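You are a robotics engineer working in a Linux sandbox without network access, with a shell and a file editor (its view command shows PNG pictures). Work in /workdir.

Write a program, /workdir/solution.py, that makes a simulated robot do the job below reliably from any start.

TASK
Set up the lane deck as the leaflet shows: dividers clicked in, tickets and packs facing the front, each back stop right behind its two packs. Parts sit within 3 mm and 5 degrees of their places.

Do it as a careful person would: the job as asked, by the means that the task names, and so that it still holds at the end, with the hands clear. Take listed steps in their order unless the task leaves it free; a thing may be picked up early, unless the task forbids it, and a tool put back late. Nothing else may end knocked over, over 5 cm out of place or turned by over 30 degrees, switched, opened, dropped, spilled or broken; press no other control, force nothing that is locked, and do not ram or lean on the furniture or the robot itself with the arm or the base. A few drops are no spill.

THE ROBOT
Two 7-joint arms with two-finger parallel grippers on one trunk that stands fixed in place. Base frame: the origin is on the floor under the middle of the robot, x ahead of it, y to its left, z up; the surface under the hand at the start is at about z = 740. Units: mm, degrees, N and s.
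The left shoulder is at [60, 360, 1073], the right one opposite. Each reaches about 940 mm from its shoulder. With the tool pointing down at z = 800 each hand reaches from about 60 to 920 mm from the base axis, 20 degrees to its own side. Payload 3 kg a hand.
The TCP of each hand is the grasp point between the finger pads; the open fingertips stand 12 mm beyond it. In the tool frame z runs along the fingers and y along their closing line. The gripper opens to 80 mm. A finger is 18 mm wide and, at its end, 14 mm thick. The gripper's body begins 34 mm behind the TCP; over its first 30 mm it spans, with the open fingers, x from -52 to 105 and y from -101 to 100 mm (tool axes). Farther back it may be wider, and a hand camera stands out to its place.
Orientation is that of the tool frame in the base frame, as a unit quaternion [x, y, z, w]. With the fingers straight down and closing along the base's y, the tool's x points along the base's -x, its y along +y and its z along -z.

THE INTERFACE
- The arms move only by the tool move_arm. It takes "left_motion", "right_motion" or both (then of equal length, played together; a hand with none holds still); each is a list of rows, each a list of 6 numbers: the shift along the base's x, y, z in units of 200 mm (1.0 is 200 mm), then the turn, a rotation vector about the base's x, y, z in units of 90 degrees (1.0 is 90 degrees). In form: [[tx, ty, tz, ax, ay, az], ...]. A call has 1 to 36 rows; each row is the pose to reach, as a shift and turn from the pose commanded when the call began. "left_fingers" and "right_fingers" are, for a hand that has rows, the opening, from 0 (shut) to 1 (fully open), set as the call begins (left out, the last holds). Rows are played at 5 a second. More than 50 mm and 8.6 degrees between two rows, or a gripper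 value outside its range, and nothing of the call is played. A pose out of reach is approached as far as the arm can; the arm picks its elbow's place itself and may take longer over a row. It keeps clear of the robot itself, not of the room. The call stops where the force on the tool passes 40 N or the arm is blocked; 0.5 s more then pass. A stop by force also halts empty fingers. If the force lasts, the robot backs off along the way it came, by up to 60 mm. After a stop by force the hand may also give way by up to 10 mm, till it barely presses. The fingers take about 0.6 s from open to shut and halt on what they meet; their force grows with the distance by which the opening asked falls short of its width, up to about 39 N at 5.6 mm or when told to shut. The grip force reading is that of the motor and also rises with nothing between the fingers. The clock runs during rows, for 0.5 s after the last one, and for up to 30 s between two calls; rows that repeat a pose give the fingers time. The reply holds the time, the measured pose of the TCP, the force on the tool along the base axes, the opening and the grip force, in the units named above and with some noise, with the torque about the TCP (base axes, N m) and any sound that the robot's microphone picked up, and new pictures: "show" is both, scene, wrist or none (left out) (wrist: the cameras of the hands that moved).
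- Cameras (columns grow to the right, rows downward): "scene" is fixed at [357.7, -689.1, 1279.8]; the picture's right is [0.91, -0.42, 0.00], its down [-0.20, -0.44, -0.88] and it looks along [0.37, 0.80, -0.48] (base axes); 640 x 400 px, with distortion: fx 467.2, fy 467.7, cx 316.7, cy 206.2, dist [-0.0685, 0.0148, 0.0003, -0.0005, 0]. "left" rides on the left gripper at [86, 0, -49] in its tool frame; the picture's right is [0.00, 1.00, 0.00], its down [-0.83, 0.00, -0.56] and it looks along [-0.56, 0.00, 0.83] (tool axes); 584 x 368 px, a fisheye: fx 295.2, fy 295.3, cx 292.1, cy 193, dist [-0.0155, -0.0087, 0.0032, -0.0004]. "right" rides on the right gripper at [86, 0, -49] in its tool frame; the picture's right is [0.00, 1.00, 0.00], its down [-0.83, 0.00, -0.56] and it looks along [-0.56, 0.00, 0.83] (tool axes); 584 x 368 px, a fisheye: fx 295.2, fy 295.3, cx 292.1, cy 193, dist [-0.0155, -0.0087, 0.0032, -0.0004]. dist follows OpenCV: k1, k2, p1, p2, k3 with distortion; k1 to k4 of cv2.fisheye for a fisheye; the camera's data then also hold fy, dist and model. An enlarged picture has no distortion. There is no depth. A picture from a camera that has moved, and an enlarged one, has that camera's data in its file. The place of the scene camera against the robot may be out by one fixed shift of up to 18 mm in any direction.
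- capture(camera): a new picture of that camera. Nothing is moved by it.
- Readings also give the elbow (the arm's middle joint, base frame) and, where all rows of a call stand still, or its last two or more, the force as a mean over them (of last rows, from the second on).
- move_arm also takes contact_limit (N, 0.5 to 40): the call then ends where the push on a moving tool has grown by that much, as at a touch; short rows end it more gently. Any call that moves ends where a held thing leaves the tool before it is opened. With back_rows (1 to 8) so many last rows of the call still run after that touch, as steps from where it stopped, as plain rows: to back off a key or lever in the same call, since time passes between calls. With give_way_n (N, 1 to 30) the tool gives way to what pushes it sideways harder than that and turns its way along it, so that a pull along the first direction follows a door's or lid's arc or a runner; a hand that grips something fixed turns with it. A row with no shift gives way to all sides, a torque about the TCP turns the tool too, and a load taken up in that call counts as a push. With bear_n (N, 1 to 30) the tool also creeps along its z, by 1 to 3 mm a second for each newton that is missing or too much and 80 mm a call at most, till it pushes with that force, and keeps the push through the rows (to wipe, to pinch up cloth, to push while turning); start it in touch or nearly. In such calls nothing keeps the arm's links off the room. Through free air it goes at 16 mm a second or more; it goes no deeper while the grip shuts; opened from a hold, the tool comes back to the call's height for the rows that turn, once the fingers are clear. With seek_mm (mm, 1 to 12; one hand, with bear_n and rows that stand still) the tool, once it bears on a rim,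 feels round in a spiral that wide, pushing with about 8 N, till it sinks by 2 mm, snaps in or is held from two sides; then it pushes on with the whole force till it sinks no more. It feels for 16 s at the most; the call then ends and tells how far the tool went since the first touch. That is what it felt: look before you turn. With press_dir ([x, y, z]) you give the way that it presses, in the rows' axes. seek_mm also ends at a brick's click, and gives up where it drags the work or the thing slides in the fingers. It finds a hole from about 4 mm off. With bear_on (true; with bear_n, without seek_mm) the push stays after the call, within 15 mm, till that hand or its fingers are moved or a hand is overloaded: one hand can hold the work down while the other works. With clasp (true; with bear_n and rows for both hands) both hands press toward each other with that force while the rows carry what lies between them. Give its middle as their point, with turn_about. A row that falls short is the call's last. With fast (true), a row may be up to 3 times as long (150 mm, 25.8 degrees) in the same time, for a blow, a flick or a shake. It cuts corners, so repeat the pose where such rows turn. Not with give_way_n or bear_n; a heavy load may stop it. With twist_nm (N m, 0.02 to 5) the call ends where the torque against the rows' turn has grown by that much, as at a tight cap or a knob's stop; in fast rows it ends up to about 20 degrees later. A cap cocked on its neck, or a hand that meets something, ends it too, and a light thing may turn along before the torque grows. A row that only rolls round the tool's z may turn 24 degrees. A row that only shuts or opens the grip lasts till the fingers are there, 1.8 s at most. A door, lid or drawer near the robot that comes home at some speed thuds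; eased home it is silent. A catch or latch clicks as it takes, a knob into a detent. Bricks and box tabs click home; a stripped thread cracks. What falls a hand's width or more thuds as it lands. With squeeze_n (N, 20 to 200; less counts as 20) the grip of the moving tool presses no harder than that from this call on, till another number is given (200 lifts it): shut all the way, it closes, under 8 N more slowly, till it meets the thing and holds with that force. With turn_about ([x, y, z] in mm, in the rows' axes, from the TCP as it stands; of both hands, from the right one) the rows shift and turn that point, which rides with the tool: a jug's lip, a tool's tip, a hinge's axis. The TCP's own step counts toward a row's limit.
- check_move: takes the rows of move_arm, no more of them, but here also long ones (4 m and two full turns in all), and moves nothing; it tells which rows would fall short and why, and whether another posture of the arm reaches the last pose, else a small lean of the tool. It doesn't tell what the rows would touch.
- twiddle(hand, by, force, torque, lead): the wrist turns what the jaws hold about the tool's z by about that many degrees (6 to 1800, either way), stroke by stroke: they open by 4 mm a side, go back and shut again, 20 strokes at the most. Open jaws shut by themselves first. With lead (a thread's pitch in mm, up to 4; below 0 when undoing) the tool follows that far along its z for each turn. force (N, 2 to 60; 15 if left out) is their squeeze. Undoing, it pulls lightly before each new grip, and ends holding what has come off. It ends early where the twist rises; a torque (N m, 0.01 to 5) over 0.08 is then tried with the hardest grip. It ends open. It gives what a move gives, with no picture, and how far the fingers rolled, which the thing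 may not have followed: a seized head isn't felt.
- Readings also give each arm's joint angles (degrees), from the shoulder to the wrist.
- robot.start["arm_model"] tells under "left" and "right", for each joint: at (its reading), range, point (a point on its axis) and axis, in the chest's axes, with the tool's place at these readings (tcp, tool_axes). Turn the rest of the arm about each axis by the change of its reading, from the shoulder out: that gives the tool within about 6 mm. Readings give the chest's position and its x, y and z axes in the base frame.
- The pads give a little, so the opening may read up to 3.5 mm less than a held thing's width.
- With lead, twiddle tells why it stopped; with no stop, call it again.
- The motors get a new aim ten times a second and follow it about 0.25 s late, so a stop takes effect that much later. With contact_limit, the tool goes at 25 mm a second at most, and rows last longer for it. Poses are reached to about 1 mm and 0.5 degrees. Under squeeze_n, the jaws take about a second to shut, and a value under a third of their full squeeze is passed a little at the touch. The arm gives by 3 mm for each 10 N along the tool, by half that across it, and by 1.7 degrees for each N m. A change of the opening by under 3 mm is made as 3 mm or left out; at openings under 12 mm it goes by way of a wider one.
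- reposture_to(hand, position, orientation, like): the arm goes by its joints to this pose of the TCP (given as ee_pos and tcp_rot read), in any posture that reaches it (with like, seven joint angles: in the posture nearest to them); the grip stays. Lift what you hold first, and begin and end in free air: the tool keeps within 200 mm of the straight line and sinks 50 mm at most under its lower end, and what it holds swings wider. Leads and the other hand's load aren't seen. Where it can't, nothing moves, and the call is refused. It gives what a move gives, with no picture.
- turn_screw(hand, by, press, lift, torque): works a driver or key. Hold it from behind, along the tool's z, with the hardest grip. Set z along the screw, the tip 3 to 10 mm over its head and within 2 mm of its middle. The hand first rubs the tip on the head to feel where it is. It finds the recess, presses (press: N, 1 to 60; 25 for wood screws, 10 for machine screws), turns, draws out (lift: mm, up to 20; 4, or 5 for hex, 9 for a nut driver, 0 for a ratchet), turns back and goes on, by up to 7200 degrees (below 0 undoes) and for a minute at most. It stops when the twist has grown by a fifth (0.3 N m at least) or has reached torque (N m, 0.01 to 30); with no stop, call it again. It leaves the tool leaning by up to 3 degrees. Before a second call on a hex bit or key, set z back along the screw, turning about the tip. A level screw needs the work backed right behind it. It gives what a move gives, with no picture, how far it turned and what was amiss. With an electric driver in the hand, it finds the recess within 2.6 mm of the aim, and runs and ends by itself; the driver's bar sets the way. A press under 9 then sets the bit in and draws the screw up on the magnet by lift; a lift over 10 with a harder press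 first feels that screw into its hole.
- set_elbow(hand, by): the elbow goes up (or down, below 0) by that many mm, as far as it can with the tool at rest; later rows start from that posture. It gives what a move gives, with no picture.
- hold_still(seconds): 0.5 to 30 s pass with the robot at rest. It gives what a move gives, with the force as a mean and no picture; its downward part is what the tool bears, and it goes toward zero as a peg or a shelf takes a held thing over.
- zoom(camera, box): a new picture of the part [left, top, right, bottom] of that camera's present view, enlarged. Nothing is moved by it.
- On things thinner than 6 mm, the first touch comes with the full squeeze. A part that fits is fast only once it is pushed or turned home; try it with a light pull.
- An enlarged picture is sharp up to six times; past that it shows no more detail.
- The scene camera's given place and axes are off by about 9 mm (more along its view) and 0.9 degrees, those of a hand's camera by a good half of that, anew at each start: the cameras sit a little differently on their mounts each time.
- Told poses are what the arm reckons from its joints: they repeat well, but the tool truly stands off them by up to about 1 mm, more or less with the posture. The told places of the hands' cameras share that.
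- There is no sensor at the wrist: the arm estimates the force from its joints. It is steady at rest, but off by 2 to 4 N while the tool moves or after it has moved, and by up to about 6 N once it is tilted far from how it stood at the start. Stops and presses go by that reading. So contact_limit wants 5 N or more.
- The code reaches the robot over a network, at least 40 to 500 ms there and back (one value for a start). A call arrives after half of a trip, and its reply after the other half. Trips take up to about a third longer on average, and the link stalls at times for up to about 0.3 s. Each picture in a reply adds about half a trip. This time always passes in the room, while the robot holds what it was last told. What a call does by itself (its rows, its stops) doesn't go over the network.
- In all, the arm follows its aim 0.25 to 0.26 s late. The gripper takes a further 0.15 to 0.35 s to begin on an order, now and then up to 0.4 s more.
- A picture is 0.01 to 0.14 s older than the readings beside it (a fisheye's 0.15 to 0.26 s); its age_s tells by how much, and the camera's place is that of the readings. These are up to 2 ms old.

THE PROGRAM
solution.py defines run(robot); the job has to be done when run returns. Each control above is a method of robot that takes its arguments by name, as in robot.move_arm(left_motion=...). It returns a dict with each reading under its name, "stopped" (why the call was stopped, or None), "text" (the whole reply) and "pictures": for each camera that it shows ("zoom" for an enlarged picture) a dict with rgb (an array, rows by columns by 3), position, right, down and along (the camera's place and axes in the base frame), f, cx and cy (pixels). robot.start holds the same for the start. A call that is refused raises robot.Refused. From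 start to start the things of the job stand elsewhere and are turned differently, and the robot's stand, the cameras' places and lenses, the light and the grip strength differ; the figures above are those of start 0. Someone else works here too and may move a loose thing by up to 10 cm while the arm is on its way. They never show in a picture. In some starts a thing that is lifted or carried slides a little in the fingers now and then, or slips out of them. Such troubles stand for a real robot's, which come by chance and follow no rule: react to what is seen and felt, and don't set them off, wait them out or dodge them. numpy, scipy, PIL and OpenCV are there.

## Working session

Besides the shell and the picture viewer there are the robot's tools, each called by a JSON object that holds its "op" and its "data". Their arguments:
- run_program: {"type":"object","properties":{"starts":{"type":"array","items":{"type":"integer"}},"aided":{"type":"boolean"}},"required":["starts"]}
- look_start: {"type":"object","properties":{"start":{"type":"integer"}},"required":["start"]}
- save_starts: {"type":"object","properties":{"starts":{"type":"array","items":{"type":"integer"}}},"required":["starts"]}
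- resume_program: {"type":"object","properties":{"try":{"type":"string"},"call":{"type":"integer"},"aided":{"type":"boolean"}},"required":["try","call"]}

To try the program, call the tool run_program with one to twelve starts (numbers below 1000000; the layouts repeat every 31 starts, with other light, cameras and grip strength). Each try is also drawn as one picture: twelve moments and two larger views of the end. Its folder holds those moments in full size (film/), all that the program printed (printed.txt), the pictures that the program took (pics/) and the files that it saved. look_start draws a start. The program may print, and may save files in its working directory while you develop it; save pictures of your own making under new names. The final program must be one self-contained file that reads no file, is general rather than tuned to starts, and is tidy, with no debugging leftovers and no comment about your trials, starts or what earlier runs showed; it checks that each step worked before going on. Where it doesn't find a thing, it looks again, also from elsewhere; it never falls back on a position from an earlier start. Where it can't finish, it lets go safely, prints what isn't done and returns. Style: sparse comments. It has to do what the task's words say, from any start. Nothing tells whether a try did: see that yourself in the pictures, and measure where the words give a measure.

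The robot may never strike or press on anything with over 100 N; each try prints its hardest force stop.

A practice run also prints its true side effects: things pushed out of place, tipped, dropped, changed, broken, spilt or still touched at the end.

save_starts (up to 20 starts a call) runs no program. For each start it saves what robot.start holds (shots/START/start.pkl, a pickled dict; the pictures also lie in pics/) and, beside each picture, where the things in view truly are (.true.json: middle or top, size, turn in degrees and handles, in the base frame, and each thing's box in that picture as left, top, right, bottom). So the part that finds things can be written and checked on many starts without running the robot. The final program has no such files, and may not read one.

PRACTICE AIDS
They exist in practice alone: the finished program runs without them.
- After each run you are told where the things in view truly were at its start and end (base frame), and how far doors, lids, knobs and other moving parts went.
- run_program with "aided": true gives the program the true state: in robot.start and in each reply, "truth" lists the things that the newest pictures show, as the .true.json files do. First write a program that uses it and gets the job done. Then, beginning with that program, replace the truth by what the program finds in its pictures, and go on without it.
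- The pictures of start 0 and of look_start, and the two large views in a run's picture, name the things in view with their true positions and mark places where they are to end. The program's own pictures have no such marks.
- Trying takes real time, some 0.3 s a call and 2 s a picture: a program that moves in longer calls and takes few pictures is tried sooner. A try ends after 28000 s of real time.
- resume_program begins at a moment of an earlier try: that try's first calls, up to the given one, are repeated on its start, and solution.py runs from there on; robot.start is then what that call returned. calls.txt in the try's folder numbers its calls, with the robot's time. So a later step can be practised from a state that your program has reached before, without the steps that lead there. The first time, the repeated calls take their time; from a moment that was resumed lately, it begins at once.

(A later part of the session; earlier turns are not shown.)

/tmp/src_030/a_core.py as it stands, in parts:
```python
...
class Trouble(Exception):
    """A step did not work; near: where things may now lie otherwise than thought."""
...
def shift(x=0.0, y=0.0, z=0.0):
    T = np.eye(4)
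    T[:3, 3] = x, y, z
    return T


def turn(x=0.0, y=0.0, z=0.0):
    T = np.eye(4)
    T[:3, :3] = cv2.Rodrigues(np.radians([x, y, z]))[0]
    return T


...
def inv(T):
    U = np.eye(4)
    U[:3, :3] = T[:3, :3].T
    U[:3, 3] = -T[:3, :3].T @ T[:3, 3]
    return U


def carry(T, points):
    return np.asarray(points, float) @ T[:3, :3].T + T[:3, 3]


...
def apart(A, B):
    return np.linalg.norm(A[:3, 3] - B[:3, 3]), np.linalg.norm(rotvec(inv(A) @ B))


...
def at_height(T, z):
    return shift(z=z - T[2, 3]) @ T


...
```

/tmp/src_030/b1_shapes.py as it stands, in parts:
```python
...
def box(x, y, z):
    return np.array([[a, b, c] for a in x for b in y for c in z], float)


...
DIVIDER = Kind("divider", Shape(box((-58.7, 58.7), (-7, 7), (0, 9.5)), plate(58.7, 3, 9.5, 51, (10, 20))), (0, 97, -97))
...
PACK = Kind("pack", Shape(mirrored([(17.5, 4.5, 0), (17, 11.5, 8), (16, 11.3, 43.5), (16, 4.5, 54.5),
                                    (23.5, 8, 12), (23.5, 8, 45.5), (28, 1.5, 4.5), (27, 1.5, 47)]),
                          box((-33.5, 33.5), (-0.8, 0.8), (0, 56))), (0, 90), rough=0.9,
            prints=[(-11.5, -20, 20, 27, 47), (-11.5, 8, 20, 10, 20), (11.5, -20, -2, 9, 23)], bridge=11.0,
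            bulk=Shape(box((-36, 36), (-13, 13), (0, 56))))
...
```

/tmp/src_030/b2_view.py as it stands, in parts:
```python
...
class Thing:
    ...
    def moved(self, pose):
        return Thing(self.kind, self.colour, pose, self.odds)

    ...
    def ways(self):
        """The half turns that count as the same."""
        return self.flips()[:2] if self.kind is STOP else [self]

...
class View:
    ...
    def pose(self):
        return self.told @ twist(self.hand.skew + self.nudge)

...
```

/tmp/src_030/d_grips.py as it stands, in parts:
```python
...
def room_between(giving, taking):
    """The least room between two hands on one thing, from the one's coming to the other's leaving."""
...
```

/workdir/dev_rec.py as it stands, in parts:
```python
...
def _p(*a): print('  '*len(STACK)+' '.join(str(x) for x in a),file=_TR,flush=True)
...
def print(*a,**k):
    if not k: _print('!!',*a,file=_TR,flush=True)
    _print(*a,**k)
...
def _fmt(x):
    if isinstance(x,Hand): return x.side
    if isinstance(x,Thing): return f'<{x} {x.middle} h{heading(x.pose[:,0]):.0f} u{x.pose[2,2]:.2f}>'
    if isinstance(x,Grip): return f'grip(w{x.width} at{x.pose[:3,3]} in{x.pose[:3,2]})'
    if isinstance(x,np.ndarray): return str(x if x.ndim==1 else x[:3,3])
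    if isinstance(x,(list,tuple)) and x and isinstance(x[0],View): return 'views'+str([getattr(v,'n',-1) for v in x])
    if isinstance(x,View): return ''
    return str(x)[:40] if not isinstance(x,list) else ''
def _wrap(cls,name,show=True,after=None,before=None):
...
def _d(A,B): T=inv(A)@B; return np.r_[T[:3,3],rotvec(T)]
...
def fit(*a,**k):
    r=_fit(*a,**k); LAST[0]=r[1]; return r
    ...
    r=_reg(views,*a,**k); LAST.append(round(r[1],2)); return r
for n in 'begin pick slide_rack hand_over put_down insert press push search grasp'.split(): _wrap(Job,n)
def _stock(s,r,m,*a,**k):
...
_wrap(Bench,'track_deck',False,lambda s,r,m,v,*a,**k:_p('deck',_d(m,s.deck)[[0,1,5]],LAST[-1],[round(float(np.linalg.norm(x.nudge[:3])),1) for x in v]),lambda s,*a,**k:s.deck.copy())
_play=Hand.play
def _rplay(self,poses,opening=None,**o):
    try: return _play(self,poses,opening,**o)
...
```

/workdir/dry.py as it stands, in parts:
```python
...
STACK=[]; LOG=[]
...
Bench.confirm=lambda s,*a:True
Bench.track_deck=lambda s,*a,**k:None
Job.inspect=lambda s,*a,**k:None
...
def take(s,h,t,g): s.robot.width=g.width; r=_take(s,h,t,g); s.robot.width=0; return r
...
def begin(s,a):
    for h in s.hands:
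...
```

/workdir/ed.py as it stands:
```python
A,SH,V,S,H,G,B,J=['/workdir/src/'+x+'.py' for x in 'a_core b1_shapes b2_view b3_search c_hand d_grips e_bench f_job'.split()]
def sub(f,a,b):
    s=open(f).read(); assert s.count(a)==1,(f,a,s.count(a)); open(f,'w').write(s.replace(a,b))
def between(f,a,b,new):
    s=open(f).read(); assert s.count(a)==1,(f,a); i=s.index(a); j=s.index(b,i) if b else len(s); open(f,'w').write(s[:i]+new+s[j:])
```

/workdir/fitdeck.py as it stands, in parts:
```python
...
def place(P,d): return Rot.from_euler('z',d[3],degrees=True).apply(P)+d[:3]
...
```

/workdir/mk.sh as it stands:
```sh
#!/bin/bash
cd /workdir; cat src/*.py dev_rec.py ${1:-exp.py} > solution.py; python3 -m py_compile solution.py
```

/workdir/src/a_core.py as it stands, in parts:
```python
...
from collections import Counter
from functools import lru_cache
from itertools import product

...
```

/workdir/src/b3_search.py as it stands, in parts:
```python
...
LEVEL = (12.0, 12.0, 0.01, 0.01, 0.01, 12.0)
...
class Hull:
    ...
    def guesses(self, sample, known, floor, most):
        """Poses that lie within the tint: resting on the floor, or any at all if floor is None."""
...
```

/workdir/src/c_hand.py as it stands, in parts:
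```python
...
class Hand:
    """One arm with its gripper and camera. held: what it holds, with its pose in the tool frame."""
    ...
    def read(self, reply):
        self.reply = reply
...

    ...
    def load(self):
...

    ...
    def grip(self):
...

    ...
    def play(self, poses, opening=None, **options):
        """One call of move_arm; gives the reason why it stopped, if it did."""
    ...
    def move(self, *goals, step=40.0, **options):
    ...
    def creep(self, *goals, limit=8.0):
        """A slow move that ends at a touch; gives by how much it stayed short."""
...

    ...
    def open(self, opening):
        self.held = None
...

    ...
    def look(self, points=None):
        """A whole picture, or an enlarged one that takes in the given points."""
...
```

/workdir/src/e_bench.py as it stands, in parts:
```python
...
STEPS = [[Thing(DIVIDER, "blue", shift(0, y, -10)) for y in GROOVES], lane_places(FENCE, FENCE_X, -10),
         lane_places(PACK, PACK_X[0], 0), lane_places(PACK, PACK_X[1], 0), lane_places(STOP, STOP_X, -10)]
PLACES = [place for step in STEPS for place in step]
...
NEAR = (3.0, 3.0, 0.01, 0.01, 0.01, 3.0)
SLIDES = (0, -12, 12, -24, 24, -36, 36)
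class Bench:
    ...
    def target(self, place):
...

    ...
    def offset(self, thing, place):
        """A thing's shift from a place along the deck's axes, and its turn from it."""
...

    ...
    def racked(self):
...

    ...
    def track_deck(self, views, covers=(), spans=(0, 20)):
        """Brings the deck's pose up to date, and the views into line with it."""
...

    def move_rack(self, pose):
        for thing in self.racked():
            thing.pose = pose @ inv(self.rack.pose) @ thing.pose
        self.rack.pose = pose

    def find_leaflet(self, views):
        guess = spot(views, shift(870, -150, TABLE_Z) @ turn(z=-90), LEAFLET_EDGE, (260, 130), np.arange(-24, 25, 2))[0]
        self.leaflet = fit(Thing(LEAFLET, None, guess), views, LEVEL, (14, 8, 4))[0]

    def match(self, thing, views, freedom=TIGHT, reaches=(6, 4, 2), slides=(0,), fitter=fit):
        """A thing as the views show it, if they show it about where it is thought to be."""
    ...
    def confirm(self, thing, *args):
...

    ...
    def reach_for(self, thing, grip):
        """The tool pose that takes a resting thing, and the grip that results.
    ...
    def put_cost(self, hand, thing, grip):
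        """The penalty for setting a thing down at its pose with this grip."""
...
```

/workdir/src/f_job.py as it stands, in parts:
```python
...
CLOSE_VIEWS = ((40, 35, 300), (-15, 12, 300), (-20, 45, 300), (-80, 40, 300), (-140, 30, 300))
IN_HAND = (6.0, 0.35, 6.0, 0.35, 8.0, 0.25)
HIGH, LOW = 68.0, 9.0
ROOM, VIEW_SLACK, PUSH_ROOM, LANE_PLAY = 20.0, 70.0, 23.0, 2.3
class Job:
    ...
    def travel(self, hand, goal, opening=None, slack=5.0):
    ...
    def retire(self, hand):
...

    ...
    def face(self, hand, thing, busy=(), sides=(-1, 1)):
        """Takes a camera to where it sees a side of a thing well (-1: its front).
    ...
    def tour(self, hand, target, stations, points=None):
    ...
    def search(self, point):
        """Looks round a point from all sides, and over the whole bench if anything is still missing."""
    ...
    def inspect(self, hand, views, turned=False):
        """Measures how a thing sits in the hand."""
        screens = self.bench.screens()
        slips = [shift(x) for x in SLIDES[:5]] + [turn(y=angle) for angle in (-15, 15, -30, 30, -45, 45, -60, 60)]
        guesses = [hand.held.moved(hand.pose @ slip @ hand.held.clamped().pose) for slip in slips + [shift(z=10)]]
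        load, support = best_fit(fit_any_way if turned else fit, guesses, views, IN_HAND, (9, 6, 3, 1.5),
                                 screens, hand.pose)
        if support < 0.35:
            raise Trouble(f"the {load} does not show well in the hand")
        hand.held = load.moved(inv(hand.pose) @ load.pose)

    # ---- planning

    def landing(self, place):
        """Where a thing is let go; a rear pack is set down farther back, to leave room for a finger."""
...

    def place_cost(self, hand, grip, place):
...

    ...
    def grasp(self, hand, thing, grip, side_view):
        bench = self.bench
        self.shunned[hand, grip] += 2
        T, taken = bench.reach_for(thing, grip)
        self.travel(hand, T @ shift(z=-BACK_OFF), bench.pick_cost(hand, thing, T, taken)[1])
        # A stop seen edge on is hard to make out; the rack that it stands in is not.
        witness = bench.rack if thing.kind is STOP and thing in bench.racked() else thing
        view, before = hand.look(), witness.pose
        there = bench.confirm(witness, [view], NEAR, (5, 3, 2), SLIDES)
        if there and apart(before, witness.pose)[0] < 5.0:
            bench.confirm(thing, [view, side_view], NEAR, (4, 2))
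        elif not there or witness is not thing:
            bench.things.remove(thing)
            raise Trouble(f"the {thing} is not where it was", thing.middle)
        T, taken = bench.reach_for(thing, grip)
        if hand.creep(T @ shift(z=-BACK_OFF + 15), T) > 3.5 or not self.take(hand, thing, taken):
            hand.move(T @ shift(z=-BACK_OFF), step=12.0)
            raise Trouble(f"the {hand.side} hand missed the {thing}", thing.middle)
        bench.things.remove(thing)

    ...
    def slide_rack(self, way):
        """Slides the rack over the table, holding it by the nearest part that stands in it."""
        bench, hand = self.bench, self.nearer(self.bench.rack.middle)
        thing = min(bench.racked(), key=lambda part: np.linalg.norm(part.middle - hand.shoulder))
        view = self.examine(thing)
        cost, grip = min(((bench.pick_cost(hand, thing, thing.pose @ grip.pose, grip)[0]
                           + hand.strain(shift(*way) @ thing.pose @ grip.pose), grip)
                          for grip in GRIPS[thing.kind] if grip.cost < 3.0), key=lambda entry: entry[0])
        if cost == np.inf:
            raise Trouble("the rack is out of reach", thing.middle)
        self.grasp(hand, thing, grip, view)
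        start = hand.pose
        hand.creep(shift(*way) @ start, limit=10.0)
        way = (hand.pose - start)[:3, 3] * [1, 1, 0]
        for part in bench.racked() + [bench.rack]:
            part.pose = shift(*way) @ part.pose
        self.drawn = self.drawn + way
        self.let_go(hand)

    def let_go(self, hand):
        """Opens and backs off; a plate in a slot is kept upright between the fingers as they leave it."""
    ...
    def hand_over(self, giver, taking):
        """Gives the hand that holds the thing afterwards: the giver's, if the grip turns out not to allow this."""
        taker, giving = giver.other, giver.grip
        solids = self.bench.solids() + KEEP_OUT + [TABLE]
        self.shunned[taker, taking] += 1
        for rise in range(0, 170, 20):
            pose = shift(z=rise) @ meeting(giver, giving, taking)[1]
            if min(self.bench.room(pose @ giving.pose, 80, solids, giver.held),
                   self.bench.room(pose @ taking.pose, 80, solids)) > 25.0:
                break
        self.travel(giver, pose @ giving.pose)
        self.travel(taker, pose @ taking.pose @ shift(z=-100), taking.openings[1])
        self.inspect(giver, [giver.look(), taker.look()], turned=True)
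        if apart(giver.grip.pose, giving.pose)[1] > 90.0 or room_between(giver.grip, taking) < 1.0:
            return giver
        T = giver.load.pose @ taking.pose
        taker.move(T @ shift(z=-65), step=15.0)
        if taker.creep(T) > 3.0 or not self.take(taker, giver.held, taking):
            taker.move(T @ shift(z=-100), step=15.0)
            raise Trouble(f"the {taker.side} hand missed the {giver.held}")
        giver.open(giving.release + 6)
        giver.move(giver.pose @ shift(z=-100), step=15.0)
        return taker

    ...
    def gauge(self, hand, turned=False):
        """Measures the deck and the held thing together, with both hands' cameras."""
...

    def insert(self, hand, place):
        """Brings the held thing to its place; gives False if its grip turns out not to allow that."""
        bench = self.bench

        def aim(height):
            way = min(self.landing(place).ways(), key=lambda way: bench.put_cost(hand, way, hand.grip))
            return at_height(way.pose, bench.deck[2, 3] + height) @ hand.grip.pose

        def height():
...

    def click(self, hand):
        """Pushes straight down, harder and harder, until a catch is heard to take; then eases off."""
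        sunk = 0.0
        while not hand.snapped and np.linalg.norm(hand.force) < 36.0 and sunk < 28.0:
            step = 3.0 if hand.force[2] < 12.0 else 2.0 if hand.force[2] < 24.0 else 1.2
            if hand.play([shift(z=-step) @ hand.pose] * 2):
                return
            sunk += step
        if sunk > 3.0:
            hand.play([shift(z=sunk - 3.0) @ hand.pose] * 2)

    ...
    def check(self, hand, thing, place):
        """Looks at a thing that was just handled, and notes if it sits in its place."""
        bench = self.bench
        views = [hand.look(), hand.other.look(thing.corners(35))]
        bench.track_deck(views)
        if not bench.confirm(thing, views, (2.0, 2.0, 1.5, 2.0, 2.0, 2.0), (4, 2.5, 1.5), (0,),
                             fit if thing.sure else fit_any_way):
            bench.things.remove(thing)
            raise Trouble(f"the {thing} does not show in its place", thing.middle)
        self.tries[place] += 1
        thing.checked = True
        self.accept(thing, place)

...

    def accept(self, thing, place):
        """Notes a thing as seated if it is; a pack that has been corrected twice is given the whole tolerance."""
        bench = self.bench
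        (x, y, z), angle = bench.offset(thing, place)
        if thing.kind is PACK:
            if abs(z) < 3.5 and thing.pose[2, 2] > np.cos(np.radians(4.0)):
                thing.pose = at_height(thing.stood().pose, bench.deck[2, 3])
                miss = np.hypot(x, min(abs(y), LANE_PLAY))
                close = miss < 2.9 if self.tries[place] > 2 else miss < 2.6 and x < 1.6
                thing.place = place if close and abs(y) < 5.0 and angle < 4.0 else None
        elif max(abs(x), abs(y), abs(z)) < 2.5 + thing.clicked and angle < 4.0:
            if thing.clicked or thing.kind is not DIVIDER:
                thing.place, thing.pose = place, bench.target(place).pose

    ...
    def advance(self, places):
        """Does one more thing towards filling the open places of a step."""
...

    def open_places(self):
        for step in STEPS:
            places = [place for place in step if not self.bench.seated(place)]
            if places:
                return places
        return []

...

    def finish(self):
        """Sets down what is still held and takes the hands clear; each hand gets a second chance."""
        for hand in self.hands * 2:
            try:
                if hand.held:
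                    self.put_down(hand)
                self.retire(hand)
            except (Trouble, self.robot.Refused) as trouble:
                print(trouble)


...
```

```bash
cd /workdir && cat > e1.py <<'EOF'
from ed import *
between(B,"    def move_rack(self, pose):","    def find_leaflet",'''    def track_rack(self, views):
        """Brings the rack's pose up to date, with the parts that stand in it."""
        seen = self.match(self.rack, views, LEVEL, (12, 8, 5, 3, 2))
        if seen:
            self.move_rack(seen.pose)

    def move_rack(self, pose):
        for thing in self.racked():
            thing.pose = pose @ inv(self.rack.pose) @ thing.pose
        self.rack.pose = pose

''')
between(J,"        # A stop seen edge on","        T, taken = bench.reach_for(thing, grip)\n        if hand.creep",'''        view, supposed = hand.look(), thing.pose

        def unmoved(witness):
            before = witness.pose
            return bench.confirm(witness, [view], NEAR, (5, 3, 2), SLIDES) and apart(before, witness.pose)[0] < 5.0

        # A plate seen edge on is hard to make out; the rack that it stands in is not.
        if thing in bench.racked() and unmoved(bench.rack) or unmoved(thing):
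            bench.confirm(thing, [view, side_view], NEAR, (4, 2))
        elif thing.pose is supposed:
            bench.things.remove(thing)
            raise Trouble(f"the {thing} is not where it was", thing.middle)
''')
sub(J,'''        for part in bench.racked() + [bench.rack]:
            part.pose = shift(*way) @ part.pose
        self.drawn = self.drawn + way
        self.let_go(hand)
''','''        bench.move_rack(shift(*way) @ bench.rack.pose)
        self.drawn = self.drawn + way
        self.let_go(hand)
        bench.track_rack([hand.look()])
''')
sub(J,'''        if support < 0.35:
            raise Trouble(f"the {load} does not show well in the hand")
''','''        if support < 0.35:
            raise Trouble(f"the {load} does not show well in the hand")
        # A pack's outline is too rough to tell of a slight turn.
        if load.kind is PACK and apart(load.pose, guesses[0].pose)[1] < 3.5:
            level = guesses[0].moved(shift(*load.middle - guesses[0].middle) @ guesses[0].pose)
            load.pose = fit(level, views, np.minimum(IN_HAND, (9, 9, 9, 0.35, 0.35, 0.35)), (3, 1.5), screens, hand.pose)[0].pose
''')
sub(J,'''        if apart(giver.grip.pose, giving.pose)[1] > 90.0 or room_between(giver.grip, taking) < 1.0:
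            return giver
        T = giver.load.pose @ taking.pose
        taker.move(T @ shift(z=-65), step=15.0)
        if taker.creep(T) > 3.0 or not self.take(taker, giver.held, taking):
''','''        if max(apart(giver.grip.pose, giving.pose)) > 15.0 or room_between(giver.grip, taking) < 1.0:
            return giver
        T = giver.load.pose @ taking.pose
        if taker.creep(T @ shift(z=-65), T) > 3.0 or not self.take(taker, giver.held, taking):
''')
between(J,"    def insert(self, hand, place):","    def click(",'''    def aim(self, hand, place, height):
        """The tool pose that holds a thing so high above the deck's floor, over its place."""
        way = min(self.landing(place).ways(), key=lambda way: self.bench.put_cost(hand, way, hand.grip))
        return at_height(way.pose, self.bench.deck[2, 3] + height) @ hand.grip.pose

    def height(self, hand):
        return hand.load.pose[2, 3] - self.bench.deck[2, 3]

    def insert(self, hand, place):
        """Brings the held thing to its place; gives False if its grip turns out not to allow that."""
        aim, hand.snapped = partial(self.aim, hand, place), False
        for looks_left in (3, 2, 1, 0):
            self.travel(hand, aim(HIGH))
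            settled = hand.held.sure or not looks_left
            if settled:
                self.face(hand.other, hand.held.moved(aim(LOW + 15) @ hand.held.pose),
                          [aim(z) for z in (place.pose[2, 3], LOW, HIGH)])
            else:
                self.face(hand.other, hand.load, [hand.pose], sides=(-1,))
            self.gauge(hand, turned=True)
            if self.place_cost(hand, hand.grip, place) == np.inf:
                return False
            if settled and apart(hand.pose, aim(HIGH))[1] < 90.0:
                break
        self.travel(hand, aim(HIGH))
        if (self.into_lane if place.kind is PACK else self.into_slot)(hand, place):
            return True
        hand.move(shift(z=HIGH - self.height(hand)) @ hand.pose, step=10.0)
        raise Trouble(f"the {place} does not go into its place", self.bench.target(place).middle)

    def into_lane(self, hand, place):
        """Lowers a pack between its dividers; where it lands on one, it tries again a little to the side."""
        above = DIVIDER.height - 4.0
        for side in (0.0, -2.0, 2.0, -3.5, 3.5):
            aside = shift(*side * self.bench.deck[:3, 1])
            hand.creep(*(aside @ self.aim(hand, place, z) for z in (above, -2.0)), limit=6.0)
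            if self.height(hand) < 4.0:
                return True
            hand.move(shift(z=above - self.height(hand)) @ hand.pose, step=5.0)
            self.gauge(hand)
            if max(apart(hand.pose, self.aim(hand, place, above))) > 20.0:
                break
        return False

    def into_slot(self, hand, place):
        """Lines a plate up just above its slot and lowers it; where it lands on the rim, it feels for the slot."""
        aim, seat = partial(self.aim, hand, place), place.pose[2, 3]
        if hand.creep(aim(HIGH - 10), aim(LOW)) > 3.0:
            return False
        for spiral in (3, 3, 5):
            for _ in range(3):
                self.gauge(hand)
                distance, angle = apart(hand.pose, aim(LOW))
                if distance > 25.0 or angle > 20.0:
                    return False
                hand.move(aim(LOW), step=5.0)
                if distance < 1.5 and angle < 1.0:
                    break
            hand.creep(aim(LOW - 3), aim(seat - 1.0))
            if self.height(hand) > seat + 3.0:
                hand.play([hand.pose] * 2, bear_n=8, seek_mm=spiral, press_dir=[0, 0, -1])
            if self.height(hand) < seat + 5.5:
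                return True
            hand.move(shift(z=LOW - self.height(hand)) @ hand.pose, step=5.0)
        return False

''')
sub(A,"from functools import lru_cache","from functools import lru_cache, partial")
sub(J,'''    def accept(self, thing, place):''','''    def audit(self):
        """Looks over the whole deck; what no longer sits in its place will get a close look."""
        bench, views = self.bench, []
        for hand in self.hands:
            self.retire(hand.other)
            views += self.tour(hand, carry(bench.deck, (-35, 0, 25)), FRONT_VIEWS,
                               carry(bench.deck, box((-80, 65), (-140, 140), (0, 70))))
        bench.track_deck(views)
        for thing in bench.things:
            if thing.place and not thing.clicked:
                seen = bench.match(thing, views, SETTLED, (5, 3, 1.5))
                if not seen or np.abs(bench.offset(seen, thing.place)[0]).max() > 3.2:
                    self.tries[thing.place] += 2
                    thing.place, thing.checked = None, False

    def accept(self, thing, place):''')
sub(J,'''        if not bench.confirm(thing, views, (2.0, 2.0, 1.5, 2.0, 2.0, 2.0), (4, 2.5, 1.5), (0,),
                             fit if thing.sure else fit_any_way):''','''        if not bench.confirm(thing, views, SETTLED, (4, 2.5, 1.5), (0,), fit if thing.sure else fit_any_way):''')
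sub(J,'''IN_HAND = (6.0, 0.35, 6.0, 0.35, 8.0, 0.25)
''','''FRONT_VIEWS = ((-40, 42, 290),)
IN_HAND = (6.0, 0.35, 6.0, 0.35, 8.0, 0.25)
SETTLED = (2.0, 2.0, 1.5, 2.0, 2.0, 2.0)
''')
between(J,"    def open_places(self):","    def finish(self):",'''    def open_places(self, step):
        return [place for place in step if not self.bench.seated(place)]

    def work(self):
        """Goes through the steps; each counts as done only after a look over the whole deck."""
        doubt, setbacks, most, audited = None, 0, 0, 1
        while setbacks < 14:
            setbacks += 1
            try:
                if not self.bench.things:
                    self.begin(setbacks - 1)
                if doubt is not None:
                    point, doubt = doubt, None
                    self.search(point)
                done = list(takewhile(lambda step: not self.open_places(step), STEPS))
                if len(done) > audited:
                    self.audit()
                    audited = len(done)
                elif len(done) < len(STEPS):
                    self.advance(self.open_places(STEPS[len(done)]))
                else:
                    return
            except (Trouble, self.robot.Refused) as trouble:
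                print(trouble)
                doubt = getattr(trouble, "near", None) if doubt is None else doubt
            seated = sum(map(self.bench.seated, PLACES))
            if seated > most:
                most, setbacks, self.shunned = seated, 0, Counter()

''')
sub(A,"from itertools import product","from itertools import product, takewhile")
sub(J,"load.pose = fit(level, views, np.minimum(IN_HAND, (9, 9, 9, 0.35, 0.35, 0.35)), (3, 1.5), screens, hand.pose)[0].pose",
"load.pose = fit(level, views, (*IN_HAND[:3], 0.35, 0.35, 0.25), (3, 1.5), screens, hand.pose)[0].pose")
s=open('dev_rec.py').read()
s=s.replace("'begin pick slide_rack hand_over put_down insert press push search grasp'","'begin pick slide_rack hand_over put_down insert press push search grasp audit review'")
s=s.replace("_play=Hand.play\n","""_wrap(Bench,'match',False,lambda s,r,m,t,v,*a,**k:STACK[-2:-1] in(['audit'],['slide_rack']) and _p('match',t,_fmt(v),round(BF[0],2),r and (np.round(np.r_[s.offset(r,t.place)],1) if t.place else _d(t.pose,r.pose))))
_play=Hand.play
""")
open('dev_rec.py','w').write(s)
s=open('dry.py').read()
s=s.replace("Bench.track_deck=","Bench.match=lambda s,t,*a:t\nBench.track_deck=")
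open('dry.py','w').write(s)
EOF
python3 e1.py && cat src/*.py | awk 'length>120{print NR": "length": "$0}'; (timeout 550 python3 dry.py 1 2 23 > /tmp/dry.txt 2>&1 &) ; timeout 550 python3 dry.py 7 10 26; sleep 20; cat /tmp/dry.txt
```

```text
7 seated 16 RSRRRRRRRRRRRRSRRR sim 812 calls 293 cpu 48 []
10 seated 16 RRSRRRRRRRRRRSRRR sim 795 calls 289 cpu 47 []
26 seated 16 RRHRRRRRRRRRRRR sim 771 calls 278 cpu 71 []
1 seated 16 RRRRRRRRRRRRR sim 735 calls 266 cpu 48 []
2 seated 16 RHRSRRRRRRRRRSRRRR sim 820 calls 297 cpu 71 []
23 seated 16 RRSRRRRRRRRRRSRRR sim 799 calls 287 cpu 57 []
```

```bash
cd /workdir && cat > e1.py <<'EOF'
from ed import *
sub(J,'''                    self.audit()
                    audited = len(done)
''','''                    audited = len(done)
                    self.audit()
''')
EOF
python3 e1.py && sed -i "s/^DROP_P=.*/DROP_P={'divider':0.15,'price fence':0.25,'pack':0.2,'back stop':0.3}/" exp_drop.py && ./mk.sh exp_drop.py
```

```text
(no output)
```

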